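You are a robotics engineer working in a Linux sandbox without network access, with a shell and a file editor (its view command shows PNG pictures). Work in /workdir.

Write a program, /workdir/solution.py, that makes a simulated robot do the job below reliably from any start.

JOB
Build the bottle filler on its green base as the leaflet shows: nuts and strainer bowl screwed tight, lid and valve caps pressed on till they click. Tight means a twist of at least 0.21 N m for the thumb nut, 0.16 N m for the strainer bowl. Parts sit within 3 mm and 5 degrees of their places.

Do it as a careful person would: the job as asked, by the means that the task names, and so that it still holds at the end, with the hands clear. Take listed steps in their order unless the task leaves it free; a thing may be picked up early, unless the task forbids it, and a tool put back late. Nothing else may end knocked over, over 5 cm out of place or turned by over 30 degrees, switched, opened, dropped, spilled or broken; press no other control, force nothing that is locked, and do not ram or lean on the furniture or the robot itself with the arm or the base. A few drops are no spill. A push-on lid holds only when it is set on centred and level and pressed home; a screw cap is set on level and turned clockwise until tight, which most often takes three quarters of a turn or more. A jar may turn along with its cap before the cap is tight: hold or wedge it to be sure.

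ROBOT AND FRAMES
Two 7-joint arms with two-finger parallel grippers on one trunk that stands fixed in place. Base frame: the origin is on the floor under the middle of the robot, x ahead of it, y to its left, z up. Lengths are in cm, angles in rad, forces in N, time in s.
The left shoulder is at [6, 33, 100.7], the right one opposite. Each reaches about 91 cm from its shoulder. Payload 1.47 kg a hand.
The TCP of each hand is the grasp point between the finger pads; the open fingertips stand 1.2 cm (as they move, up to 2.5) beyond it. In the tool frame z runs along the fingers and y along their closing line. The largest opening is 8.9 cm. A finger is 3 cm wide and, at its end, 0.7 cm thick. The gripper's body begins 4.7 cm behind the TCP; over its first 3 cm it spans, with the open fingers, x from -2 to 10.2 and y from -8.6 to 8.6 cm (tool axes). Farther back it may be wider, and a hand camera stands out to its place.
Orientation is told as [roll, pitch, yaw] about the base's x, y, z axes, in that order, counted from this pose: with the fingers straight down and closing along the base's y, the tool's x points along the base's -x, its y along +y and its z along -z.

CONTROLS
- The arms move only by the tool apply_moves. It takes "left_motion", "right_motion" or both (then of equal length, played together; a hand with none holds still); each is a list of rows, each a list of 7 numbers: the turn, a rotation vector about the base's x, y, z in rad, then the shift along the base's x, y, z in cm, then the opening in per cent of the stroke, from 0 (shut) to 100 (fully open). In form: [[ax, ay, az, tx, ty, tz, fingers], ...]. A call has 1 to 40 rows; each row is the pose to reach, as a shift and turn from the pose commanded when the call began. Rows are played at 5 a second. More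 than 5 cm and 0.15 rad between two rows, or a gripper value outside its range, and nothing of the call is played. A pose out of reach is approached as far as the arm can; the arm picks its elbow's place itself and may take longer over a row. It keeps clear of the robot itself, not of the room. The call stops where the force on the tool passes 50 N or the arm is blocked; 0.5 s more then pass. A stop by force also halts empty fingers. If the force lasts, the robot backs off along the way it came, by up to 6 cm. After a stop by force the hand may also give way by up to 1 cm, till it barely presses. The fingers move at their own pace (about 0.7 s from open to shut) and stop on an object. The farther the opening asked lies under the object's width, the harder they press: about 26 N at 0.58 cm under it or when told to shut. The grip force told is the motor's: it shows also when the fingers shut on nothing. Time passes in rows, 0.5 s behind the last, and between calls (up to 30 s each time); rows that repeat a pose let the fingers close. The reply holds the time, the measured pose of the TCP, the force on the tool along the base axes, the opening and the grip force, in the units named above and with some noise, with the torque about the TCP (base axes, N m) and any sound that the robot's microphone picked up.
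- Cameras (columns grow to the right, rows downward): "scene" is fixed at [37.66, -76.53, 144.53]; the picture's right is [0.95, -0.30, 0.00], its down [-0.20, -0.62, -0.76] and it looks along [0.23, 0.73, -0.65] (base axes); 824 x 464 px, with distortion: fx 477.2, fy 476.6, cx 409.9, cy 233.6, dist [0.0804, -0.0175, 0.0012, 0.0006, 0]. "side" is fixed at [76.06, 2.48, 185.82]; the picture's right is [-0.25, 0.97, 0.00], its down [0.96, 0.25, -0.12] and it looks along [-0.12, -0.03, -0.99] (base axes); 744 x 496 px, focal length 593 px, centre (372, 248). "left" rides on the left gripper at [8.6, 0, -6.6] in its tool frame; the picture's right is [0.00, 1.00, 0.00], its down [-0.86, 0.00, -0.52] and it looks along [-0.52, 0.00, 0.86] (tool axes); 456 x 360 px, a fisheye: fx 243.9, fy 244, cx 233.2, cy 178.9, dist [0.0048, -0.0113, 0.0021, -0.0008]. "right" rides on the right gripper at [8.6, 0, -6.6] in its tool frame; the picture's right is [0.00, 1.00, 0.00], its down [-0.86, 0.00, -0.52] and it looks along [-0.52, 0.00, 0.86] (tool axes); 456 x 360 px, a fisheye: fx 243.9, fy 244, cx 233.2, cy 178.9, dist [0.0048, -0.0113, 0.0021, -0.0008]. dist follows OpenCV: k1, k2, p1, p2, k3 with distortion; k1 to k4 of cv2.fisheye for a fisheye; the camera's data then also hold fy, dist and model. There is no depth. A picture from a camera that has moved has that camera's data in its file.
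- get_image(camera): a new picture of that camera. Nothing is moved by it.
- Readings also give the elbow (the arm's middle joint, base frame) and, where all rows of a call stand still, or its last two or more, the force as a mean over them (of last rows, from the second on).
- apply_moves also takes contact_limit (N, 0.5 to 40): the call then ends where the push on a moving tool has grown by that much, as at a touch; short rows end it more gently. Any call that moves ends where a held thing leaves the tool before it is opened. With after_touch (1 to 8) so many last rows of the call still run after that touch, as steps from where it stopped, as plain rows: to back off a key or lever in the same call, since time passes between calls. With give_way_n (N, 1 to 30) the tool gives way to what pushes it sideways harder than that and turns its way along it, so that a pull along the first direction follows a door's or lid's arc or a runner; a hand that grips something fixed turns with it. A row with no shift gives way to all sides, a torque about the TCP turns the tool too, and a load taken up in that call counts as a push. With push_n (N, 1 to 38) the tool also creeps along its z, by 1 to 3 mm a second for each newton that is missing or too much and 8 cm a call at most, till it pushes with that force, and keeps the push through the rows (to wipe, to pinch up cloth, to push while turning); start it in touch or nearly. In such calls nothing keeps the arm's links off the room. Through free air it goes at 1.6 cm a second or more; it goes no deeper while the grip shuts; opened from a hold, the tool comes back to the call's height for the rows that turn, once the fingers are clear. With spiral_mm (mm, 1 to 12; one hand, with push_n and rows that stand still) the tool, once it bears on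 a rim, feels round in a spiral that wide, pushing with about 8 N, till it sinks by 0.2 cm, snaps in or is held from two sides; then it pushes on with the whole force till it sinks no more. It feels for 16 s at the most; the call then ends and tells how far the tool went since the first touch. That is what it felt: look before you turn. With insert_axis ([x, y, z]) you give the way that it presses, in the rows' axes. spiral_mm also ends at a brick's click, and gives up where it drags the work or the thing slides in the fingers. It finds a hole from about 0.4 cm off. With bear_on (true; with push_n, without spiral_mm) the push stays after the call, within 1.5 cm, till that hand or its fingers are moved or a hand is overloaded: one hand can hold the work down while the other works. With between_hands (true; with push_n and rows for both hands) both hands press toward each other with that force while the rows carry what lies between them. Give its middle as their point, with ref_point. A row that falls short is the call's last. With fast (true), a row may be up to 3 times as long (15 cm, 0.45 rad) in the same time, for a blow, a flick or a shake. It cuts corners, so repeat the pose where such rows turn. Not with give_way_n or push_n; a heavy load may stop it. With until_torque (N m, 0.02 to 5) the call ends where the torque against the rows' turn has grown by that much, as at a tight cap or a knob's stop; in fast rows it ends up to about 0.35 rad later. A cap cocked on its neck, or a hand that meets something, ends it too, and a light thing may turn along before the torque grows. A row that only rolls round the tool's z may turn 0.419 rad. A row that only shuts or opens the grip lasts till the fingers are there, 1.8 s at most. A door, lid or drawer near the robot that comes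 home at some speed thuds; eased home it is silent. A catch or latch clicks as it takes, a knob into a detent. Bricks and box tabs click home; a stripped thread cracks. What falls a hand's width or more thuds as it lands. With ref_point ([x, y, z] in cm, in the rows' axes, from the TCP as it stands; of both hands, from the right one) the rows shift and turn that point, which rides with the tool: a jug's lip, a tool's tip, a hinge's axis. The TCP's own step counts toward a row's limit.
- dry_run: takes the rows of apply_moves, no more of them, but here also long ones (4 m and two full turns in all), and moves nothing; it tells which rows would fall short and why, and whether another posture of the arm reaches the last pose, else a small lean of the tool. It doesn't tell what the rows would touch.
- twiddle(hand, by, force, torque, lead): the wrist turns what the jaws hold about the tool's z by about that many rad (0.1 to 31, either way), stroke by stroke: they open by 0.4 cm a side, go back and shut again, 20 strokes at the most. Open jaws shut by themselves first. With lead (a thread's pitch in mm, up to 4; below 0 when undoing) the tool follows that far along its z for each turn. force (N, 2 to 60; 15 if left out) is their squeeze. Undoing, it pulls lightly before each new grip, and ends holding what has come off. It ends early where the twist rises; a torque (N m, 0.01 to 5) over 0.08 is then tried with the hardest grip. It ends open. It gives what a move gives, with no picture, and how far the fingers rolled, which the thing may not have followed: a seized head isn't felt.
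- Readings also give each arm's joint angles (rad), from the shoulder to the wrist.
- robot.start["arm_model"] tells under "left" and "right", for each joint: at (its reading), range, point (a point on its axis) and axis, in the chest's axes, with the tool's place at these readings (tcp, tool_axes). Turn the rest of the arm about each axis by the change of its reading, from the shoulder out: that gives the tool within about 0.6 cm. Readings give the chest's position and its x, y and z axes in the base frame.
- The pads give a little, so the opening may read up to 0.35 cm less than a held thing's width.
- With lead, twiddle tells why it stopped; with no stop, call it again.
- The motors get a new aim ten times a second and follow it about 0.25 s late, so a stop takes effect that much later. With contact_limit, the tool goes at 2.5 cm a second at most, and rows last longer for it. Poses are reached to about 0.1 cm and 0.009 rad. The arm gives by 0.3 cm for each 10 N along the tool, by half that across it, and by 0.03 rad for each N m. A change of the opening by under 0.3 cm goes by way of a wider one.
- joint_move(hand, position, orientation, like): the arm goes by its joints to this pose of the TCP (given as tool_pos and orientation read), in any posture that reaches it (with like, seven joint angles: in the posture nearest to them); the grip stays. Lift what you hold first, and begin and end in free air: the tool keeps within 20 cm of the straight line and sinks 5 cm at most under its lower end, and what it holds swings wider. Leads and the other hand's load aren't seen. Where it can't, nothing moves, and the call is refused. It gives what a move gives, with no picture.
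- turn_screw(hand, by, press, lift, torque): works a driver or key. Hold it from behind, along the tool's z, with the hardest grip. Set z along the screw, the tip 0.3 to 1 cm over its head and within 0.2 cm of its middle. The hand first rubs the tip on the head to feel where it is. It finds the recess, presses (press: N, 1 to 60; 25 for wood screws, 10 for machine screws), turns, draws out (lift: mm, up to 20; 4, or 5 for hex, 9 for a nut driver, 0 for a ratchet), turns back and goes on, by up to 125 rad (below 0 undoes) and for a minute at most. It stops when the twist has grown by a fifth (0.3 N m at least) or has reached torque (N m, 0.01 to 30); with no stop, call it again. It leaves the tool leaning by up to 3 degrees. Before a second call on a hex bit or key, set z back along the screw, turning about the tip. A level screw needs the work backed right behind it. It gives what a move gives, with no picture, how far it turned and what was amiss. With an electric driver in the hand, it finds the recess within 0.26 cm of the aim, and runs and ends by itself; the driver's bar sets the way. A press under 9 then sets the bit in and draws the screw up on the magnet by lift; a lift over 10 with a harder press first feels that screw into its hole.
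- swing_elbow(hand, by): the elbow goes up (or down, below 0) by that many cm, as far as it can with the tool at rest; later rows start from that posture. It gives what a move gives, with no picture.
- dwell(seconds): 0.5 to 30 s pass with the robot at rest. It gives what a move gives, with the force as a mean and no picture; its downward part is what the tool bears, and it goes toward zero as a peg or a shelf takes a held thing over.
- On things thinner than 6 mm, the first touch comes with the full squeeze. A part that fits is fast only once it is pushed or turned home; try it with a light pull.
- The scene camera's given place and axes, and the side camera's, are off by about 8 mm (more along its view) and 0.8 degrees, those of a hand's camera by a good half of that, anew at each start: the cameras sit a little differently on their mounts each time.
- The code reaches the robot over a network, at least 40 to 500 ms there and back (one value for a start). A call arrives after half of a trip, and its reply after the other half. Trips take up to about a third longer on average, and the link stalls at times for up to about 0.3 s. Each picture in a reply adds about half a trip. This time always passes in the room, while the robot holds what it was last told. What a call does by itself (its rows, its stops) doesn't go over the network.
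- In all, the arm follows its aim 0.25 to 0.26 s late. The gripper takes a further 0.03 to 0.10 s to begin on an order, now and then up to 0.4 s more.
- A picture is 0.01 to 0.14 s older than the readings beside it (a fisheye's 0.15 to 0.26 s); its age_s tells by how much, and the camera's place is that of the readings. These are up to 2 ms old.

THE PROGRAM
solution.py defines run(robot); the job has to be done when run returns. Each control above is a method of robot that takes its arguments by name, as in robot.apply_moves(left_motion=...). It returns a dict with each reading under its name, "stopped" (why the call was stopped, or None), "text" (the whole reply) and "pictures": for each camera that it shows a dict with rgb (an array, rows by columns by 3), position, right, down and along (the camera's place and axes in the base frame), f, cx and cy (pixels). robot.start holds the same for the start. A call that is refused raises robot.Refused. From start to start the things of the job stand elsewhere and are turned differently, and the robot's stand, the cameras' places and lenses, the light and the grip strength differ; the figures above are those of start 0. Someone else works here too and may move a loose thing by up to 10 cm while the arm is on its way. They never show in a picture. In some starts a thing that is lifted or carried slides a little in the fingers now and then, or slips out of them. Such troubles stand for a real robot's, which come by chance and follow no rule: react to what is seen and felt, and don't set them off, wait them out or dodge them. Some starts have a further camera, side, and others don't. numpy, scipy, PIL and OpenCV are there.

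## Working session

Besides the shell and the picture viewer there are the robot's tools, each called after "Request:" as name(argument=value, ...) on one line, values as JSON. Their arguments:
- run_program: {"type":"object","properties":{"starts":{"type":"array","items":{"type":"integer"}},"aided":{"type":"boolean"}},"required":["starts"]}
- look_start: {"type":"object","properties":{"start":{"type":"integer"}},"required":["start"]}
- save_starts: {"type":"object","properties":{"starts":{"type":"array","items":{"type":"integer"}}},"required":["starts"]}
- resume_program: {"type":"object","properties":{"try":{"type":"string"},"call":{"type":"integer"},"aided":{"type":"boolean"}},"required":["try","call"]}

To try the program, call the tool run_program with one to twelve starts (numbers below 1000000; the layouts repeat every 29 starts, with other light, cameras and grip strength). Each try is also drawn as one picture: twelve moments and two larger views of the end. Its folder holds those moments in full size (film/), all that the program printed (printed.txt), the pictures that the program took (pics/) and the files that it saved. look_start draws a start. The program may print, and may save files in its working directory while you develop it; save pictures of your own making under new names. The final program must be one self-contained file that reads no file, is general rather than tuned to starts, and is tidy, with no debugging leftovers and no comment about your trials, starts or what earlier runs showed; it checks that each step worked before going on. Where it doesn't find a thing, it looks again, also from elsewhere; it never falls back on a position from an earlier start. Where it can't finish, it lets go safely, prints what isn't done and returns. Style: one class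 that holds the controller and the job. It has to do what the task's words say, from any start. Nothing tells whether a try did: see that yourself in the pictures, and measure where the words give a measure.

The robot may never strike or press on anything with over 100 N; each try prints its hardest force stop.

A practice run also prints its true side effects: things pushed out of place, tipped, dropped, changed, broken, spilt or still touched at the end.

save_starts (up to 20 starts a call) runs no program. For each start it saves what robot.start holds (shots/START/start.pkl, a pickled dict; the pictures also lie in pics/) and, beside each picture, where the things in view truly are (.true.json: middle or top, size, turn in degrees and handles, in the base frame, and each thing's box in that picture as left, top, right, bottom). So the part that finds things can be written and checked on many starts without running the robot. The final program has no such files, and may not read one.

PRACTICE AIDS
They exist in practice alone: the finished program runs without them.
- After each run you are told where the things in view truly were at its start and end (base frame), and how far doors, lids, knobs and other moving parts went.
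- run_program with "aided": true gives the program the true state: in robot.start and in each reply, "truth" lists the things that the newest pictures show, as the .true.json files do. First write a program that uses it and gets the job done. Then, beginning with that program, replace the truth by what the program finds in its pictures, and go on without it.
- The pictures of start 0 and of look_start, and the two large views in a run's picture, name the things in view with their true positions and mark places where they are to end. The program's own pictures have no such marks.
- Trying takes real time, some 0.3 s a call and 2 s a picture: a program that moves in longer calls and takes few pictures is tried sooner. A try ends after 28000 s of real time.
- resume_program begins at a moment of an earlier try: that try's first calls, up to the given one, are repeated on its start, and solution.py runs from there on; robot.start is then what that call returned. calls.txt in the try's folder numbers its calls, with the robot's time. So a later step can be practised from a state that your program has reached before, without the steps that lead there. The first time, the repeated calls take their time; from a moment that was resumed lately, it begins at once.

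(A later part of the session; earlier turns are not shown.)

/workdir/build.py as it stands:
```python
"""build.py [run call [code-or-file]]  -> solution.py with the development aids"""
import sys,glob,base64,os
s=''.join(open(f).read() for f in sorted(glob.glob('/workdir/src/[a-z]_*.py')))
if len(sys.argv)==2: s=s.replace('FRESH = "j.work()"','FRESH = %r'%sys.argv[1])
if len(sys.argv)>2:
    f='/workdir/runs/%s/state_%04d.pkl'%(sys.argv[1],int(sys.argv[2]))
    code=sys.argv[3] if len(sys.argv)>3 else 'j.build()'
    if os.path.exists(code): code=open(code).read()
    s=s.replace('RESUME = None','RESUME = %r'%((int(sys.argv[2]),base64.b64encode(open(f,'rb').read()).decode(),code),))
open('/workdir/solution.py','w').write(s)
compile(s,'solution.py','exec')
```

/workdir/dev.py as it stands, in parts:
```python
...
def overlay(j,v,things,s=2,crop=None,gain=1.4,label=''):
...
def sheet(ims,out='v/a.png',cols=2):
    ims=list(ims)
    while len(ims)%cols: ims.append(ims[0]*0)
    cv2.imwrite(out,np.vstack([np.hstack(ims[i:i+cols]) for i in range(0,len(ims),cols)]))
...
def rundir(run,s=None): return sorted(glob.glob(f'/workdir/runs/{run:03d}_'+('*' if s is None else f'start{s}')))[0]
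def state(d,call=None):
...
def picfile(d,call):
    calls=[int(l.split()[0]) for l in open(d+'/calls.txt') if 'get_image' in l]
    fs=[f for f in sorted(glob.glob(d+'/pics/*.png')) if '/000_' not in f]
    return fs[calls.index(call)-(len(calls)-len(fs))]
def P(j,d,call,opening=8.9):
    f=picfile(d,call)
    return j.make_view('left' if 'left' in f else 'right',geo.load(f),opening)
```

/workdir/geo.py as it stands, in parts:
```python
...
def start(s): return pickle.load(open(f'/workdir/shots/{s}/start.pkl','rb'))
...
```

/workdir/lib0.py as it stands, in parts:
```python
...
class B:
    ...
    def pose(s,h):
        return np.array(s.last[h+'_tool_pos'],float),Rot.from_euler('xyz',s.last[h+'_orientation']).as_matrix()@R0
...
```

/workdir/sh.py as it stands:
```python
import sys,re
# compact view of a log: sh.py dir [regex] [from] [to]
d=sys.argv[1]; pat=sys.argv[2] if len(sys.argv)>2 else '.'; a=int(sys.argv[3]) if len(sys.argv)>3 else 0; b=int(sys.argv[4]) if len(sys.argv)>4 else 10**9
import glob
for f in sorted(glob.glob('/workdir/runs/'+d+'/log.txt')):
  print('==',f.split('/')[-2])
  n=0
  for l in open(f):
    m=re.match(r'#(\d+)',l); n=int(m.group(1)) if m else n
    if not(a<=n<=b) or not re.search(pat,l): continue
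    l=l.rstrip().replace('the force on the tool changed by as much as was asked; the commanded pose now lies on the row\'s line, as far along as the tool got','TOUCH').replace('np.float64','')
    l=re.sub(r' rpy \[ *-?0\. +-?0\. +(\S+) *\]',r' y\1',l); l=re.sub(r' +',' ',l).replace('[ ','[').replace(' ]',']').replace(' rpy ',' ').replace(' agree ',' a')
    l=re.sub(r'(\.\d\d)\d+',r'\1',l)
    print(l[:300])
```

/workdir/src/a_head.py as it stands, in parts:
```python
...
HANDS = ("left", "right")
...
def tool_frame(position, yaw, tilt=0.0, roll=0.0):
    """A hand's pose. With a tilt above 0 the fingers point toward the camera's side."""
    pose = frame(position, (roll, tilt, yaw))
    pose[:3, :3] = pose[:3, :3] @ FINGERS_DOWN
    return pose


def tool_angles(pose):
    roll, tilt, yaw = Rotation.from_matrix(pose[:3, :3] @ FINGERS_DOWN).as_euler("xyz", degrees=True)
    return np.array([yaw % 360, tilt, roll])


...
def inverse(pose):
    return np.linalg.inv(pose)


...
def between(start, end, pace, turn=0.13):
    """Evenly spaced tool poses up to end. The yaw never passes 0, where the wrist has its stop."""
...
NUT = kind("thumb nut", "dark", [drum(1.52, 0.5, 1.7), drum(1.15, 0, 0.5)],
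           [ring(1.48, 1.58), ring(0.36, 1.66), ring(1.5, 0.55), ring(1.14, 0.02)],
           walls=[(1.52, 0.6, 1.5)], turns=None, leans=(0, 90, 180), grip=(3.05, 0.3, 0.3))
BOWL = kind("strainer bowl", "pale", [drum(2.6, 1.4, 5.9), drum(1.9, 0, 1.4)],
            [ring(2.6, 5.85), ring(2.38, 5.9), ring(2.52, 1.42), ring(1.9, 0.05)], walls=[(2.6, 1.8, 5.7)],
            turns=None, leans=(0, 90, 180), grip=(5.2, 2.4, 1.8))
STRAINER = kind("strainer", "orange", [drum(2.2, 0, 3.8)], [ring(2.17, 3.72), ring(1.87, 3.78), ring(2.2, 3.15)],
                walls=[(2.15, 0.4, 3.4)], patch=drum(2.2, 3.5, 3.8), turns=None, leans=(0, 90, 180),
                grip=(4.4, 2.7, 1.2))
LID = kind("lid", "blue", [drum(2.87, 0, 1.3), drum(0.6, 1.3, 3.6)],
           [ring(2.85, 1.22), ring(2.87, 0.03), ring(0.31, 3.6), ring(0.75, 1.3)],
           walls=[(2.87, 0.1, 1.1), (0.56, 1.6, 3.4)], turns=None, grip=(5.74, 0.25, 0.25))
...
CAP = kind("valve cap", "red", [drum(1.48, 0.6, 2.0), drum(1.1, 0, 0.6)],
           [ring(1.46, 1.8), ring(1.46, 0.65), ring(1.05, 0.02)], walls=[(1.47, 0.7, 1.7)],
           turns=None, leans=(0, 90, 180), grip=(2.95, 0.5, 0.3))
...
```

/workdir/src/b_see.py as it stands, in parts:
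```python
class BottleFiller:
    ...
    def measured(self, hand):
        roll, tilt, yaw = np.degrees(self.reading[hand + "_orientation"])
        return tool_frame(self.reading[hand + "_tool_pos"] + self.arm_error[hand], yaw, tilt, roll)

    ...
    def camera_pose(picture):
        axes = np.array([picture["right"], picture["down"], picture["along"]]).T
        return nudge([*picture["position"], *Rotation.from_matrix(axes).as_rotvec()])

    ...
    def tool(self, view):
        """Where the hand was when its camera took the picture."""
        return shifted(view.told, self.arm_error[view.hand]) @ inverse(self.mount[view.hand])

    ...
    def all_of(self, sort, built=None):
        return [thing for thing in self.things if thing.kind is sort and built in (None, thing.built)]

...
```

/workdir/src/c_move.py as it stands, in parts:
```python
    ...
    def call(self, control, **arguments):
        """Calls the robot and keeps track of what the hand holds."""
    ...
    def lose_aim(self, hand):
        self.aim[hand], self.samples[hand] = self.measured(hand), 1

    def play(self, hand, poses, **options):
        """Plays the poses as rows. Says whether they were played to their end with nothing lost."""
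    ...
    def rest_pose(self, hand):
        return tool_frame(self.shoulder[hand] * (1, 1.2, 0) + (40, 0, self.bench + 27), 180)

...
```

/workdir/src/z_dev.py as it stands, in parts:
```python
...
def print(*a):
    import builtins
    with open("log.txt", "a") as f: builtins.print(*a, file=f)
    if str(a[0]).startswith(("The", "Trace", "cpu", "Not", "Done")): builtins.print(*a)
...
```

View /workdir/v/a.png

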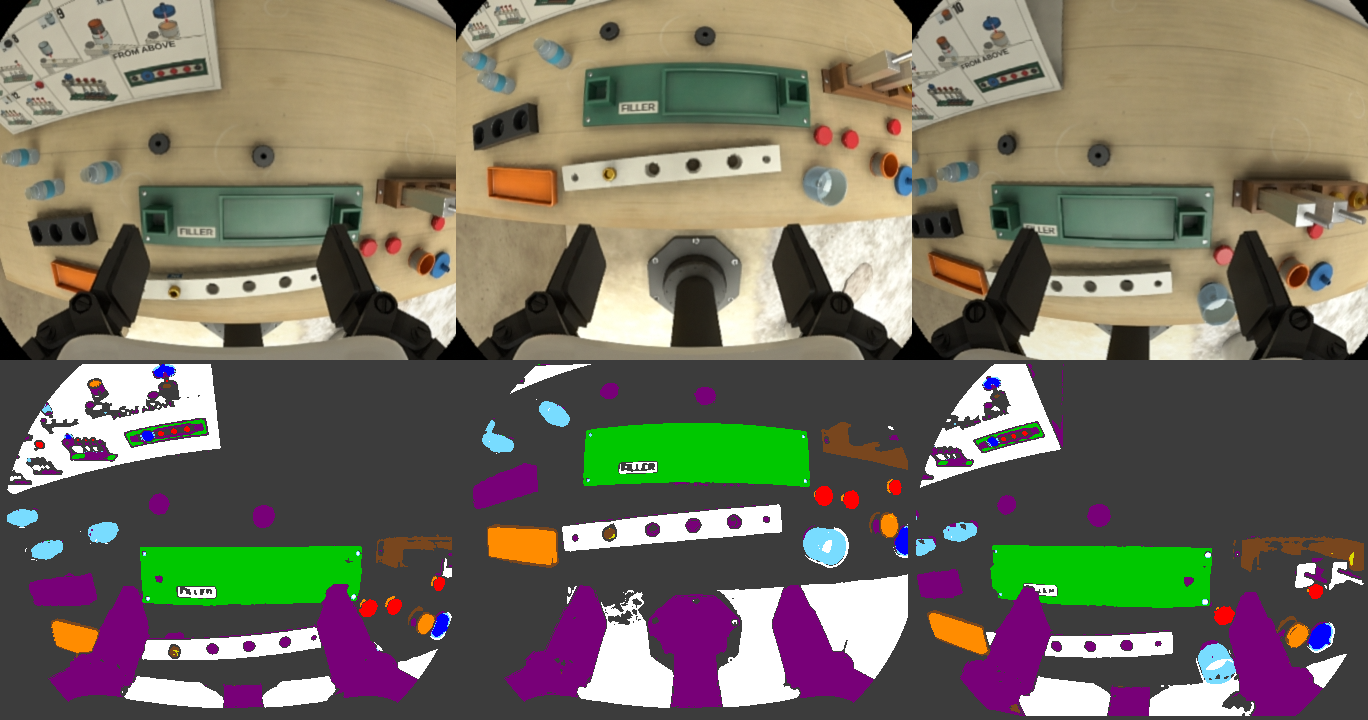

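```bash
cd /workdir; export OMP_NUM_THREADS=1 OPENBLAS_NUM_THREADS=1; cat > /tmp/q1.py <<'E'
import sys; sys.path.insert(0,'/workdir')
from dev import *
np.set_printoptions(precision=3)
for s in (16,17,18):
    j=state(rundir(17,s),60)
    for h in HANDS: print(s,h,j.mount[h][:3,3],j.mount_error[h][:3,3],j.arm_error[h])
d=rundir(17,17)
f=picfile(d,302); print(open(f[:-4]+'.json').read()[:900])
E
python3 /tmp/q1.py; sed -n '298,306p' runs/017_start17/calls.txt | cut -c1-400; head -c 600 runs/017_start17/printed.txt
```

```text
16 left [ 8.59  0.04 -6.54] [-0.17   0.267 -0.318] [-0.003 -0.021  0.012]
16 right [ 8.63  0.   -6.64] [ 0.102 -0.335 -0.278] [ 0.003  0.021 -0.012]
17 left [ 8.54  0.04 -6.54] [ 0.017 -0.03   0.241] [-0.016 -0.034  0.033]
17 right [ 8.59 -0.03 -6.62] [-0.026 -0.089  0.442] [ 0.016  0.034 -0.033]
18 left [ 8.6  -0.08 -6.56] [-0.076  0.105 -1.125] [-0.047 -0.009  0.05 ]
18 right [ 8.65 -0.06 -6.63] [-0.248 -0.234  0.009] [ 0.047  0.009 -0.05 ]
{"position": [74.45, 25.6, 83.3], "right": [0.0005, -1.0, -0.0021], "down": [-0.8572, -0.0016, 0.5149], "along": [-0.5149, 0.0016, -0.8572], "f": 243.9, "cx": 233.2, "cy": 178.9, "fy": 244.0, "dist": [0.0048, -0.0113, 0.0021, -0.0008], "model": "fisheye", "age_s": 0.203}
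298 475.7 s apply_moves
299 477.8 s apply_moves
300 478.8 s apply_moves
301 480.5 s apply_moves
302 480.6 s get_image
303 481.9 s apply_moves
304 482.0 s get_image
305 484.4 s apply_moves
306 486.9 s apply_moves
cpu 142.665971774 sim 1419.4 calls 625
```

```bash
cd /workdir; export OMP_NUM_THREADS=1 OPENBLAS_NUM_THREADS=1; cat > /tmp/code1.py <<'E'
import numpy as np
def show(h,pic):
    m=j.measured(h); rel=inverse(m)@j.camera_pose(pic)
    print("M",h,np.round(m[:3,3],1).tolist(),np.round(tool_angles(m)).tolist(),np.round(rel[:3,3],3).tolist(),np.round(Rotation.from_matrix(rel[:3,:3]).as_euler("xyz",degrees=True),2).tolist())
for h in HANDS: show(h,j.robot.start["pictures"][h])
for h in HANDS:
    j.call("dwell",seconds=1); show(h,j.robot.get_image(camera=h)["pictures"][h])
    j.call("joint_move", hand=h, position=j.rest_pose(h)[:3, 3].tolist(), orientation=[0, 0, np.pi], like=[0, 0, 0, 1.7, 0, 1.7, 0]); j.lose_aim(h)
    for yaw,tilt,dx in ((180,0,0),(180,0,5),(90,0,5),(270,0,5),(180,30,15),(180,0,0)):
        p=tool_frame(j.rest_pose(h)[:3,3]+(dx,0,3),yaw,tilt)
        j.play(h,between(j.aim[h],p,3)+[p]*2)
        g=j.robot.get_image(camera=h); show(h,g["pictures"][h])
    print("M keys",list(g.keys()))
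E
python3 build.py "$(cat /tmp/code1.py | sed 's/^def show(h,pic):/def show(h,pic,j=j):/')"
```

```text
(no output)
```

Request:
run_program(starts=[17], aided=true)

```text
start 17: the program ran to its end; ended at 50 s after 32 calls; force stops 0; side effects: none; picture: runs/018_start17/film.png
truly, at the start (base frame, cm): drip pan middle [54.8, 31.3, 74.9], turned -89.0 degrees; bottle nest middle [65.4, 34.6, 75.4], turned -92.0 degrees; sample bottle middle [74.0, 36.8, 78.1], turned -111.0 degrees; sample bottle middle [81.5, 21.3, 78.1], turned -69.0 degrees; sample bottle middle [74.2, 23.8, 78.1], turned -69.0 degrees; filler column middle [73.0, -22.5, 83.1], turned -90.0 degrees; filler column middle [73.0, -27.7, 83.1], turned -90.0 degrees; manifold middle [55.4, 5.8, 75.9], turned -85.0 degrees; filling spout middle [73.0, -32.7, 79.3], turned -90.0 degrees; filling spout middle [73.0, -37.5, 79.3], turned -90.0 degrees; filling spout middle [73.0, -42.3, 79.3], turned -90.0 degrees; strainer middle [54.3, -31.8, 75.9], turned -99.0 degrees; thumb nut middle [81.1, 14.3, 74.8], turned -73.0 degrees; thumb nut middle [80.5, -0.4, 74.8], turned -90.0 degrees; valve cap middle [65.4, -22.4, 75.0], turned -83.0 degrees; valve cap middle [60.8, -32.8, 75.0], turned -110.0 degrees
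truly, at the end (base frame, cm): drip pan middle [54.8, 31.3, 74.9], turned -89.0 degrees; bottle nest middle [65.4, 34.6, 75.4], turned -92.0 degrees; sample bottle middle [74.0, 36.8, 78.1], turned -111.0 degrees; sample bottle middle [81.5, 21.3, 78.1], turned -69.0 degrees; sample bottle middle [74.2, 23.8, 78.1], turned -69.0 degrees; filler column middle [73.0, -22.5, 83.1], turned -90.0 degrees; filler column middle [73.0, -27.7, 83.1], turned -90.0 degrees; manifold middle [55.4, 5.8, 75.9], turned -85.0 degrees; filling spout middle [73.0, -32.7, 79.3], turned -90.0 degrees; filling spout middle [73.0, -37.5, 79.3], turned -90.0 degrees; filling spout middle [73.0, -42.3, 79.3], turned -90.0 degrees; strainer middle [54.3, -31.8, 75.9], turned -99.0 degrees; thumb nut middle [81.1, 14.3, 74.8], turned -73.0 degrees; thumb nut middle [80.5, -0.4, 74.8], turned -90.0 degrees; valve cap middle [65.4, -22.4, 75.0], turned -83.0 degrees; valve cap middle [60.8, -32.8, 75.0], turned -110.0 degrees
cpu 0.9389424 sim 50.1 calls 32
```

```bash
cd /workdir; cat runs/018_start17/log.txt
```

```text
M left [48.4, 21.1, 99.9] [0.0, 0.0, 0.0] [8.54, 0.04, -6.54] [-31.18, 0.03, 90.01]
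M right [35.0, -60.7, 108.0] [0.0, 0.0, 0.0] [8.59, -0.03, -6.62] [-31.18, 0.03, 90.04]
M left [48.4, 21.1, 99.9] [0.0, 0.0, 0.0] [8.53, 0.04, -6.54] [-31.18, 0.03, 90.01]
M left [46.0, 39.7, 104.0] [180.0, -0.0, -0.0] [8.744, -0.037, -6.575] [-31.05, -0.04, 89.96]
M left [51.0, 39.6, 104.0] [180.0, -0.0, -0.0] [8.734, -0.059, -6.535] [-31.06, -0.04, 90.08]
M left [51.0, 39.6, 104.0] [90.0, -0.0, -0.0] [8.607, -0.069, -6.537] [-31.18, -0.07, 90.06]
M left [51.0, 39.6, 104.0] [270.0, -0.0, -0.0] [8.701, 0.096, -6.537] [-31.11, 0.13, 90.08]
M left [61.0, 39.6, 104.0] [180.0, 30.0, 0.0] [8.667, -0.04, -6.503] [-31.07, -0.02, 90.05]
M left [46.0, 39.6, 104.0] [180.0, -0.0, -0.0] [8.747, -0.029, -6.517] [-31.13, 0.04, 90.1]
M keys ['stopped', 'text', 'taken', 'truth', 'pictures']
M right [34.9, -60.7, 108.0] [0.0, 0.0, 0.0] [8.59, -0.03, -6.63] [-31.18, 0.03, 90.04]
M right [45.9, -39.6, 104.0] [180.0, -0.0, 0.0] [8.677, 0.016, -6.637] [-31.04, 0.01, 90.12]
M right [50.9, -39.6, 103.9] [180.0, 0.0, -0.0] [8.673, 0.013, -6.663] [-31.07, 0.0, 90.01]
M right [50.9, -39.5, 104.0] [90.0, 0.0, -0.0] [8.66, -0.054, -6.624] [-31.18, -0.05, 90.04]
M right [50.9, -39.6, 104.0] [270.0, 0.0, -0.0] [8.61, 0.042, -6.604] [-31.06, 0.0, 90.1]
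M right [61.0, -39.5, 104.0] [180.0, 30.0, -0.0] [8.673, 0.045, -6.614] [-31.13, -0.05, 90.09]
M right [46.0, -39.6, 104.0] [180.0, 0.0, 0.0] [8.673, 0.026, -6.643] [-31.11, -0.06, 90.07]
M keys ['stopped', 'text', 'taken', 'truth', 'pictures']
cpu 0.9389424 sim 50.1 calls 32
```

```bash
cd /workdir; export OMP_NUM_THREADS=1 OPENBLAS_NUM_THREADS=1; cat > /tmp/q1.py <<'E'
import sys; sys.path.insert(0,'/workdir')
from dev import *
d=rundir(17,17); ims=[]
for c,k in ((450,STRAINER),(476,LID),(623,CAP),(333,NUT),(424,BOWL),(606,CAP)):
    j=state(d,c); v=P(j,d,c,k.width+1)
    t=min(j.all_of(k),key=lambda t:np.linalg.norm(t.pose[:2,3]-j.tool(v)[:2,3]))
    ims.append(overlay(j,v,[],s=1,gain=1.2,label=str(c)))
sheet(ims,cols=3)
E
python3 /tmp/q1.py; python3 sh.py '017_start1[68]' '>|down (thumb|strainer|lid|valve)|felt|pressed|screwed' | grep -v TOUCH$ | cut -c1-190
```

```text
== 017_start16
#205 382s down thumb nut [65.49 25.51 73.97] [-0.1 -0.2 9.9] {T[-0.09 -0.01 0.88] y29 t0} [-0.03 -0.2 -0.12 -0.01 0.01 0.] [-0.8, 0.4, 1.7]
#231 431s down thumb nut [65.52 -39.56 73.98] [0.1 -0. -10.] {T[-0.12 0.16 0.77] y19 t1} [0.12 -0.03 0.03 0.02 -0.06 0.01] [-0.6, 0.4, 0.6]
#282 > the right tool went since the first touch: [-0.05, -0.34, -0.11]
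#282 547s felt column [69.69 -12.54 74.84] [0.9 -0.9 0.4] {T[0.05 0.27 2.97] y0 t0} [0.91 -0.92 0.42 0.15 -0.09 -0.13] [2.7, 3.5, 4.3]
#309 > the left tool went since the first touch: [-0.49, -0.43, -2.77] | stopped in row 2 (left hand): it sank and bears again, or is held from two sides; the commanded pose is now the measu
#309 605s felt manifold [69.27 0.83 87.9] [0.6 -1.2 -0.] {T[0.47 0.29 2.9] y0 t5} [0.58 -1.16 -0.29 -0.33 -0.2 -0.07] [0.4, 0.5, -0.8]
#332 643s down thumb nut [69.52 14.55 91.28] y0.2 {T[0.08 0.05 1.47] y29 t0} [-0. 0.02 0.22 -0.02 -0. 0.76] [-0.7, 0.5, 1.0]
#334 > fingers rolled: 13.99 | strokes: 6
#336 > fingers rolled: 13.99 | strokes: 6
#338 > fingers rolled: 10.28 | strokes: 6 | stopped: the twist at the wrist rose to the torque asked for
#340 > fingers rolled: 0.03 | strokes: 2 | stopped: the twist at the wrist rose to the torque asked for
#342 821s screwed thumb nut [69.52 14.55 90.52] y0.2 {T[-0.02 -0.05 0.03] y-2 t0} [[69.52 14.51 90.47] y0.2 a0.76 n 96]
#366 862s down thumb nut [69.61 -12.5 91.35] [-0.1 0.1 20.3] {T[-0.01 -0.11 1.4] y39 t0} [-0.15 0.08 0.33 -0.05 -0.01 0.83] [-1.2, 0.1, 0.3]
#368 > fingers rolled: 13.99 | strokes: 6
#370 > fingers rolled: 13.99 | strokes: 6
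#372 > fingers rolled: 10.12 | strokes: 6 | stopped: the twist at the wrist rose to the torque asked for
#374 > fingers rolled: 0.01 | strokes: 2 | stopped: the twist at the wrist rose to the torque asked for
#376 1040s screwed thumb nut [69.61 -12.5 90.52] [-0.1 0.1 20.3] {T[-0.11 -0.01 0.03] y11 t0} [[69.58 -12.48 90.56] [-0.1 0.1 20.3] a0.73 n 95]
#398 1075s down strainer bowl [56.52 -12.05 73.99] [-0.1 0.1 -0.1] [-0.1 0.14 -0.08 0.02 -0.05 0.02] [0.1, 0.3, 0.2]
#423 1118s down strainer bowl [69.43 8.54 91.76] [0. -0.5 0.5] [0.02 -0.54 0.24 0.07 0.04 1.24] [-0.1, -0.8, 0.9]
#425 > the left tool went since the first touch: [0.17, 0.06, -0.07]
#425 1137s felt strainer bowl [69.57 8.75 91.01] [-0.6 0.1 -0.5] [-0.6 0.14 -0.78 0.22 0.25 0.49] [-3.8, -10.4, 7.0]
#427 > fingers rolled: 13.99 | strokes: 6
#429 > fingers rolled: 4.46 | strokes: 4 | stopped: the twist at the wrist rose to the torque asked for
#431 > fingers rolled: 0.01 | strokes: 2 | stopped: the twist at the wrist rose to the torque asked for
#433 1231s screwed strainer bowl [69.57 8.75 90.52] [-0.6 0.1 -0.5] [[69.64 8.74 90.6] [-0.6 0.1 -0.5] a0.71 n 224]
#455 1270s down strainer [69.6 8.78 96.02] y50.2 {T[0. 0.02 1.28] y57 t1} [0. -0.02 -0.06 0.02 0.01 2.41] [-0.1, 0.0, 1.3]
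#457 > the left tool went since the first touch: [-0.35, 0.04, -2.2] | stopped in row 2 (left hand): it sank and bears again, or is held from two sides; the commanded pose is now the measure
#457 1277s felt strainer [69.29 8.76 93.76] [-0.4 0.4 50.1] {T[0.51 0.03 2.44] y57 t2} [-0.53 -0.02 -0.15 -0.29 -0.02 0.15] [-1.4, 0.3, 0.8]
#483 1324s down lid [69.59 8.81 95.73] [0.1 -0.3 20.1] [0.15 -0.26 -0.15 0.01 0.04 0.31] [0.1, 0.2, 0.7]
#485 > heard: snap
#485 1329s pressed lid [69.75 8.82 95.59] [0.4 -1.5 20.2] [0.17 0.05 0.17] [-2.1, -1.1, 15.1]
#580 1533s down valve cap [69.49 2.98 91.77] [0.1 0. 70.4] {T[0.1 0.12 2.33] y90 t1} [0.02 0.11 0.14 0.02 -0. -0.15] [-0.8, -0.8, 0.2]
#582 1539s pressed valve cap [69.7 3.02 91.75] [-0.4 -0.8 70.3] {T[-0.19 -0.01 0.25] y90 t0} [0.23 0.04 -0.17] [-2.7, -2.4, 16.2]
#605 1589s down valve cap [69.49 -2.5 91.97] [-0. -0.2 0.4] {T[0.02 5.5 0.03] y91 t0} [-0.03 -0.17 0.13 -0.01 0.03 0.05] [0.3, 0.3, 0.7]
#607 1595s pressed valve cap [69.74 -2.46 91.77] [0.4 -0.7 0.2] {T[-0.23 5.46 0.23] y91 t0} [0.25 0.07 -0.15] [-2.4, -2.1, 16.2]
#631 1645s down valve cap [69.61 -7.95 91.99] [-0.1 -0.1 70.4] {T[-0.01 0.05 1.91] y79 t0} [0.03 -0.13 0.11 0.06 -0.04 0.07] [-0.2, 0.1, 0.4]
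#633 1651s pressed valve cap [69.77 -7.85 91.56] [-0.8 -0.7 70.3] {T[-0.15 -0.14 0.44] y79 t0} [0.22 0.06 -0.35] [-1.4, -1.1, 13.8]
== 017_start18
#95 > the left tool went since the first touch: [-0.35, 0.02, -1.38] | stopped in row 2 (left hand): it sank and bears again, or is held from two sides; the commanded pose is now the measure
#95 174s felt bottle nest [69.32 -2.65 75.39] [-0.5 0.3 -0.5] {T[0.47 -0.06 1.41] y0 t1} [-0.46 0.28 -0.48 -0.23 -0.13 -0.04] [0.0, 1.3, 0.8]
#187 324s down thumb nut [65.61 25.44 74.04] [0.1 0. -0.1] {T[-0.01 0.06 0.71] y-14 t0} [0.11 0.02 -0.05 0.11 -0.06 0.01] [0.0, -0.1, 0.0]
#213 371s down thumb nut [65.58 -52.01 74.] [-0. 0.1 -19.8] {T[-0.08 0.11 0.75] y-17 t1} [0.03 0.14 0.18 0.08 -0.01 -0.03] [0.0, 0.7, 0.1]
#264 > the right tool went since the first touch: [0.09, 0.01, -0.4]
#264 475s felt column [69.79 -12.43 74.67] [0.2 -0.7 -0.3] {T[-0.09 -0.04 3.43] y0 t1} [0.17 -0.67 -0.32 0.27 0.06 -0.36] [0.1, 0.2, 6.3]
#291 > the left tool went since the first touch: [0.24, -0.03, -2.86] | stopped in row 2 (left hand): it sank and bears again, or is held from two sides; the commanded pose is now the measur
#291 523s felt manifold [69.68 1.06 88.02] [-0.9 0.8 0.1] {T[-0.11 -0.09 2.88] y0 t5} [-0.87 0.77 0.44 0.19 0.05 -0.] [-0.7, 0.2, 0.7]
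#327 583s down thumb nut [69.6 14.5 92.] y0.1 {T[0.1 0.1 0.95] y-14 t0} [-0.01 0.05 0.09 0.02 -0.01 1.42] [0.1, -0.3, 0.6]
#329 > the left tool went since the first touch: [0.01, 0.03, -0.65] | stopped in row 2 (left hand): it sank and bears again, or is held from two sides; the commanded pose is now the measure
#329 586s felt thumb nut [69.54 14.53 91.35] [-0.2 0.2 -0.4] {T[0.16 -0.03 0.6] y-14 t0} [-0.22 0.25 -0.42 -0.04 0.01 0.77] [-1.1, 0.3, 0.2]
#331 > fingers rolled: 13.99 | strokes: 6
#333 > fingers rolled: 13.99 | strokes: 6
#335 > fingers rolled: 10.19 | strokes: 6 | stopped: the twist at the wrist rose to the torque asked for
#337 > fingers rolled: 0.03 | strokes: 2 | stopped: the twist at the wrist rose to the torque asked for
#339 763s screwed thumb nut [69.54 14.53 90.58] [-0.2 0.2 -0.4] {T[-0.04 -0.03 -0.03] y-42 t0} [[69.49 14.46 90.61] [-0.2 0.2 -0.4] a0.69 n 96]
#363 799s down thumb nut [69.36 -12.53 91.37] y-0. {T[0.14 -0.07 1.28] y-16 t0} [0. 0.03 -0.06 -0.05 -0.05 0.79] [0.0, 0.1, 1.1]
#365 > fingers rolled: 13.99 | strokes: 6
#367 > fingers rolled: 13.99 | strokes: 6
#369 > fingers rolled: 10.01 | strokes: 6 | stopped: the twist at the wrist rose to the torque asked for
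#371 > fingers rolled: 0.01 | strokes: 2 | stopped: the twist at the wrist rose to the torque asked for
#373 977s screwed thumb nut [69.36 -12.53 90.58] y-0. {T[0.14 0.03 -0.03] y-45 t0} [[69.29 -12.52 90.44] y-0. a0.74 n 96]
#395 1009s down strainer bowl [56.51 -11.98 74.] y-9.9 [-0.01 -0.01 0.06 0.01 0.02 -0.03] [-0.4, -0.1, 0.0]
#420 1049s down strainer bowl [69.69 8.62 91.76] [-0.1 0.1 -0.4] [-0.08 0.07 -0.04 0.01 -0.03 1.19] [0.0, 1.1, -0.8]
#422 > the left tool went since the first touch: [-0.13, 0.05, -0.58]
#422 1067s felt strainer bowl [69.5 8.87 90.98] [0.8 0. -1.1] [0.77 0.01 -0.72 -0.19 0.22 0.4] [0.8, 7.8, 6.4]
#424 > fingers rolled: 13.99 | strokes: 6
#426 > fingers rolled: 4.90 | strokes: 4 | stopped: the twist at the wrist rose to the torque asked for
#428 > fingers rolled: 0.01 | strokes: 2 | stopped: the twist at the wrist rose to the torque asked for
#430 1160s screwed strainer bowl [69.5 8.87 90.58] [0.8 0. -1.1] [[69.5 8.8 90.63] [0.8 0. -1.1] a0.67 n 224]
#454 1201s down strainer [69.46 8.84 93.86] [-0.3 -0.4 29.7] {T[-0.04 -0.04 3.54] y40 t0} [-0.03 -0.47 0.07 0.02 0.04 0.18] [1.3, -0.2, 0.6]
#478 1243s down lid [69.47 8.75 95.75] [0. -0.2 19.3] [0.1 -0.18 -0.32 0.03 -0.04 0.27] [-0.5, 0.6, 1.4]
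#480 > heard: snap
#480 1248s pressed lid [69.52 8.77 94.96] [-0. -0.7 20.] [0.08 -0.03 -0.52] [0.8, -1.5, 10.6]
#575 1439s down valve cap [69.71 3.03 92.07] [-0.1 0.2 49.6] {T[0.08 -0.13 1.93] y63 t0} [-0.21 0.1 -0. -0.02 -0.01 0.09] [-0.7, -0.2, 0.0]
#577 1444s pressed valve cap [69.83 3.09 91.42] [-0.1 -0.7 49.5] {T[-0.12 -0.08 0.58] y63 t0} [0.09 0.05 -0.56] [-1.1, 0.4, 10.9]
#600 1486s down valve cap [69.78 -2.49 92.06] [0.1 0.3 29.8] {T[-0.19 5.49 -0.06] y63 t0} [-0.1 0.33 0.14 0.09 -0.03 0.08] [-0.8, -0.6, -0.7]
#602 1491s pressed valve cap [69.85 -2.35 91.46] [0.2 -0.8 29.6] {T[-0.14 5.36 0.54] y63 t0} [0.16 0.1 -0.51] [-0.6, -0.4, 11.6]
#625 1531s down valve cap [69.62 -7.97 91.99] [0.2 0.1 39.7] {T[0.08 0.07 2.11] y15 t0} [0.14 0.19 0.11 -0.04 -0.01 0.01] [-0.2, 0.2, 0.6]
#627 1536s pressed valve cap [69.82 -7.89 91.5] [-0. -0.7 39.7] {T[-0.21 -0.1 0.5] y15 t0} [0.16 0.07 -0.48] [-1.7, -2.3, 14.2]
```

View /workdir/v/a.png

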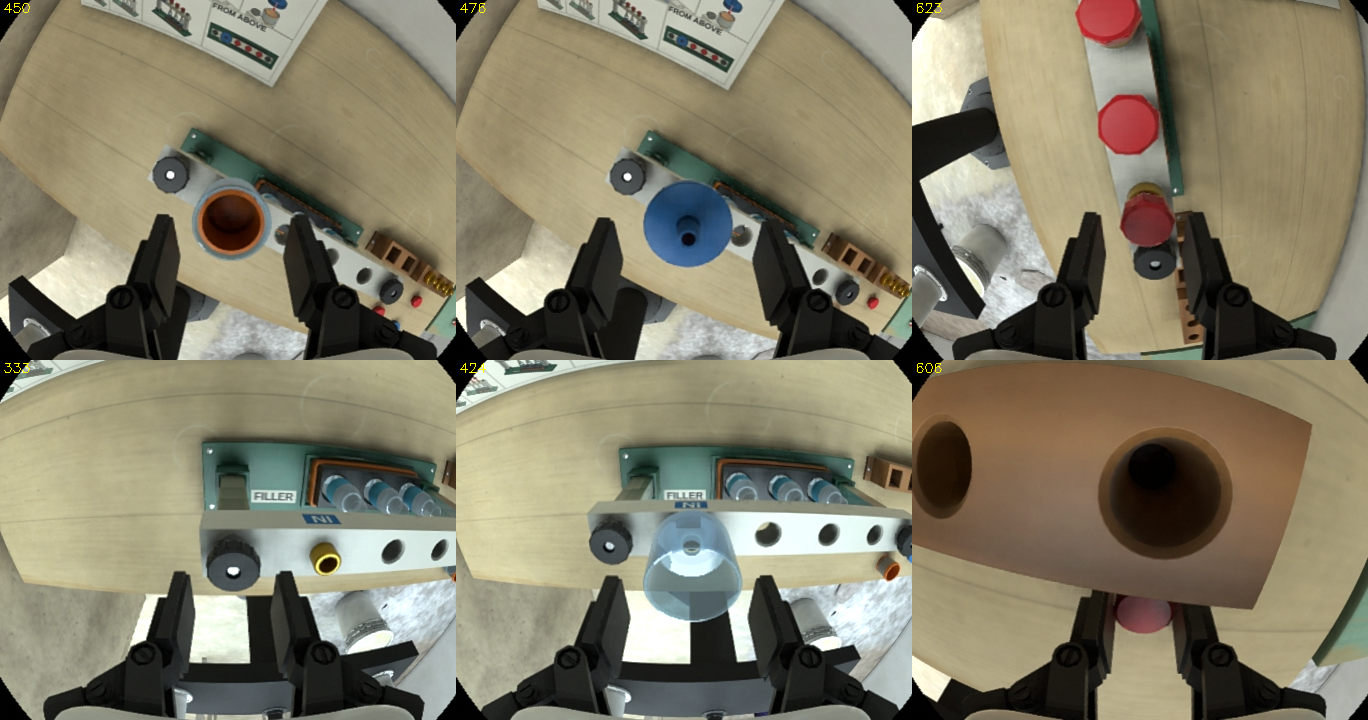

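```bash
cd /workdir; python3 sh.py 017_start16 . 272 312 | cut -c1-210;  python3 sh.py 017_start18 . 255 293 | cut -c1-210; python3 sh.py 017_start16 . 450 460 | cut -c1-210
```

```text
== 017_start16
#272 513s held column [72.9 -22.36 79.2] [0.2 0. 0.1] {T[0.1 -0.01 0.1] y0 t0} 2.47 [-0. 0.4 -0. 0.12 0. -0.01] 0.92
#275 518s held column [71.26 -17.36 80.49] [0.1 0. 0.1] {T[0.04 -0.02 0.01] y0 t0} 2.47 [0. -0.16 0. 0.03 0. -0.06] 0.95
#278 523s held column [69.57 -12.34 78.96] [0.2 0. 0.2] {T[0.03 -0.03 0.04] y0 t0} 2.47 [0. -0.49 0. -0.03 -0. -0.09] 0.88
#280 > stopped in row 8 (right hand): TOUCH
#280 527s down column [69.48 -12.35 77.74] [0.1 0.2 0.1] {T[0.1 -0.03 1.26] y0 t0} [0.11 0.16 0.11 -0.06 0.1 2.77] [0.8, 0.4, -1.1]
#281 527s held column [69.48 -12.35 77.74] [0.1 0.2 0.1] {T[0.1 -0.03 0.06] y0 t0} 2.47 [-0. -0.54 -0. -0.04 -0. -0.09] 0.89
#282 > the right tool went since the first touch: [-0.05, -0.34, -0.11]
#282 547s felt column [69.69 -12.54 74.84] [0.9 -0.9 0.4] {T[0.05 0.27 2.97] y0 t0} [0.91 -0.92 0.42 0.15 -0.09 -0.13] [2.7, 3.5, 4.3]
#283 547s held column [69.69 -12.54 74.84] [0.9 -0.9 0.4] {T[-0.05 -0.03 0.17] y1 t2} 2.47 [0. -0.75 0. 0.1 -0. -0.31] 0.77
#287 553s placed column [69.82 -12.55 74.97] y-0. {T[-0.32 0.15 0.03] y0 t0} [[69.5 -12.43 74.97] y0.2 a0.78 n 122] [[69.69 -12.41 74.51] [-0. -1.8 0.4] a0.91 n 122] [69.54 -12.45 74.97] y-0.
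#287 553s plan left manifold [56.68 3.67 73.97] y-7.8 {T[-0.08 0.03 0.03] y-8 t0} [56.73 4. 77.11] ytr [82.2 20. -0.] [69.6 1.36 91.11] ytr [90.3 20. 0.] 9.57
#292 565s confirm manifold [56.68 3.67 73.97] y-7.8 {T[-0.08 0.03 0.03] y-8 t0} [[56.65 3.68 73.97] y-7.7 a0.81 n 211] 0.84
#292 565s pick left manifold [56.65 3.68 73.97] y-7.7 {T[-0.05 0.02 0.03] y-8 t0}
#297 572s gripped 3.62 manifold [56.68 3.67 73.97] [0. 0.1 -7.6] {T[-0.09 0.03 0.03] y-8 t0} [[56.62 3.55 73.84] [-0.5 0.1 -7.6] a0.73 n 128]
#299 574s held manifold [56.61 3.67 75.42] [-0. 0.2 -7.7] {T[-0.02 0.03 0.08] y-8 t0} 3.62 [0. 0.03 -0. -0. -0. 0.] 0.99
#302 580s held manifold [62.71 3.74 93.48] [-0. 0.2 -7.6] {T[-0.02 -0.04 0.02] y-8 t0} 3.62 [0. 0.1 0. -0. -0. 0.01] 0.96
#305 586s held manifold [69.7 1.08 92.78] [-0.1 -0.1 0.2] {T[-0. 0.01 0.02] y0 t0} 3.62 [-0. 0.12 0. -0. -0. 0.02] 0.95
#307 > stopped in row 11 (left hand): TOUCH
#307 591s down manifold [69.64 1.01 90.7] [-0.4 -0.1 0.3] {T[0.06 0.08 2.1] y0 t0} [-0.36 -0.11 0.07 0.05 -0.02 2.73] [0.1, 0.6, -1.5]
#308 591s held manifold [69.64 1.01 90.7] [-0.4 -0.1 0.3] {T[0.06 0.08 0.1] y0 t5} 3.62 [-0. 4.87 0. 0.06 -0.01 -0.] 0.94
#309 > the left tool went since the first touch: [-0.49, -0.43, -2.77] | stopped in row 2 (left hand): it sank and bears again, or is held from two sides; the commanded pose is now the measured one
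#309 605s felt manifold [69.27 0.83 87.9] [0.6 -1.2 -0.] {T[0.47 0.29 2.9] y0 t5} [0.58 -1.16 -0.29 -0.33 -0.2 -0.07] [0.4, 0.5, -0.8]
#310 605s held manifold [69.27 0.83 87.9] [0.6 -1.2 -0.] {T[-0.03 -0.01 0.2] y0 t1} 3.62 [0. 0.77 0. 0. -0. -0.03] 0.95
== 017_start18
#257 447s held column [71.33 -17.4 80.36] [0.2 -0.2 -0.8] {T[-0. 0.03 -0.06] y-1 t0} 2.48 [0. -0.5 -0. -0.09 -0. -0.04] 0.91
#260 452s held column [69.42 -12.43 78.92] [0.2 -0. -0.1] {T[-0.01 -0.04 -0.02] y0 t0} 2.48 [0. -1.08 -0. -0.2 -0. -0.07] 0.93
#262 > stopped in row 6 (right hand): TOUCH
#262 455s down column [69.56 -12.45 78.18] y-0.2 {T[-0.16 -0.05 0.72] y0 t0} [0. 0.01 -0.23 0.04 0.04 3.15] [-1.1, 0.6, -0.8]
#263 455s held column [69.56 -12.45 78.18] y-0.2 {T[0.04 -0.05 -0.08] y0 t1} 2.48 [-0. -0.46 -0. -0.08 -0. -0.04] 0.91
#264 > the right tool went since the first touch: [0.09, 0.01, -0.4]
#264 475s felt column [69.79 -12.43 74.67] [0.2 -0.7 -0.3] {T[-0.09 -0.04 3.43] y0 t1} [0.17 -0.67 -0.32 0.27 0.06 -0.36] [0.1, 0.2, 6.3]
#265 475s held column [69.79 -12.43 74.67] [0.2 -0.7 -0.3] {T[-0.09 -0.04 0.33] y0 t1} 2.48 [0. -1.62 0. -0.39 -0. -0.13] 0.85
#269 481s placed column [69.37 -12.49 75.03] y0. {T[0.13 -0.01 -0.03] y0 t0} [[69.44 -12.47 75.03] y0.1 a0.85 n 110] [[69.61 -12.4 74.77] [0.3 -1.2 0.2] a0.93 n 109] [69.52 -12.49 75.03] y0.
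#269 481s plan left manifold [58.79 4.79 74.03] y6.7 {T[-0.09 0.01 -0.03] y7 t0} [58.75 5.12 77.17] ytr [96.7 20. 0.] [69.49 1.35 91.17] ytr [89.6 20. -0.] 9.54
#274 492s confirm manifold [58.79 4.79 74.03] y6.7 {T[-0.09 0.01 -0.03] y7 t0} [[58.77 4.83 74.03] y6.7 a0.69 n 195] 0.84
#274 492s pick left manifold [58.77 4.83 74.03] y6.7 {T[-0.07 -0.03 -0.03] y7 t0}
#279 499s gripped 3.58 manifold [58.75 4.82 74.03] [-0. -0.1 6.7] {T[0.05 -0.02 -0.03] y7 t0} [[58.81 4.75 74.13] [-0.8 -0.1 6.7] a0.69 n 126]
#281 501s held manifold [58.63 4.82 75.52] [-0. 0.1 6.7] {T[0.07 -0.12 -0.02] y7 t0} 3.58 [0. -0.04 -0. -0. 0. 0.] 0.99
#284 506s held manifold [64.14 3.01 93.45] [-0. 0.1 3.2] {T[0.06 -0.11 -0.05] y3 t0} 3.58 [0. 0.03 -0. -0. 0. 0.02] 0.92
#287 511s held manifold [69.42 1.01 92.8] [0. -0.2 -0.3] {T[0.08 -0.11 -0.] y0 t0} 3.58 [0. 0.09 -0. -0.01 0. 0.02] 0.93
#289 > stopped in row 11 (left hand): TOUCH
#289 516s down manifold [69.52 0.96 90.88] y-0.4 {T[-0.02 -0.06 1.92] y0 t0} [0.03 -0. -0.03 0.03 -0.06 2.85] [-0.6, 0.6, -0.8]
#290 516s held manifold [69.52 0.96 90.88] y-0.4 {T[0.08 0.04 0.02] y0 t5} 3.58 [0. 4.73 0. 0.08 -0. -0.01] 0.93
#291 > the left tool went since the first touch: [0.24, -0.03, -2.86] | stopped in row 2 (left hand): it sank and bears again, or is held from two sides; the commanded pose is now the measured one
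#291 523s felt manifold [69.68 1.06 88.02] [-0.9 0.8 0.1] {T[-0.11 -0.09 2.88] y0 t5} [-0.87 0.77 0.44 0.19 0.05 -0.] [-0.7, 0.2, 0.7]
#292 523s held manifold [69.68 1.06 88.02] [-0.9 0.8 0.1] {T[0.09 -0.09 -0.02] y0 t1} 3.58 [0. -0.97 0. -0.02 0. -0.01] 0.92
== 017_start16
#450 1262s held strainer [69.68 8.86 99.34] [0.1 -0.2 50.2] {T[0.02 -0.05 0.06] y57 t1} 4.36 [-0. -1.21 0. -0.18 0.01 0.02] 0.91
#453 1266s held strainer [69.62 8.75 97.17] [0.1 -0.2 50.2] {T[-0.02 0.06 0.13] y57 t1} 4.36 [-0. -1.59 0. -0.22 0.01 0.03] 0.89
#455 > stopped in row 9 (left hand): TOUCH
#455 1270s down strainer [69.6 8.78 96.02] y50.2 {T[0. 0.02 1.28] y57 t1} [0. -0.02 -0.06 0.02 0.01 2.41] [-0.1, 0.0, 1.3]
#456 1270s held strainer [69.6 8.78 96.02] y50.2 {T[0.2 0.02 0.18] y57 t2} 4.36 [0. -0.04 -0. -0.02 0. 0.03] 0.89
#457 > the left tool went since the first touch: [-0.35, 0.04, -2.2] | stopped in row 2 (left hand): it sank and bears again, or is held from two sides; the commanded pose is now the measured one
#457 1277s felt strainer [69.29 8.76 93.76] [-0.4 0.4 50.1] {T[0.51 0.03 2.44] y57 t2} [-0.53 -0.02 -0.15 -0.29 -0.02 0.15] [-1.4, 0.3, 0.8]
#458 1277s held strainer [69.29 8.76 93.76] [-0.4 0.4 50.1] {T[0.21 0.03 0.24] y56 t6} 4.36 [0. 3.7 0. 0.16 -0. 0.1] 0.92
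```

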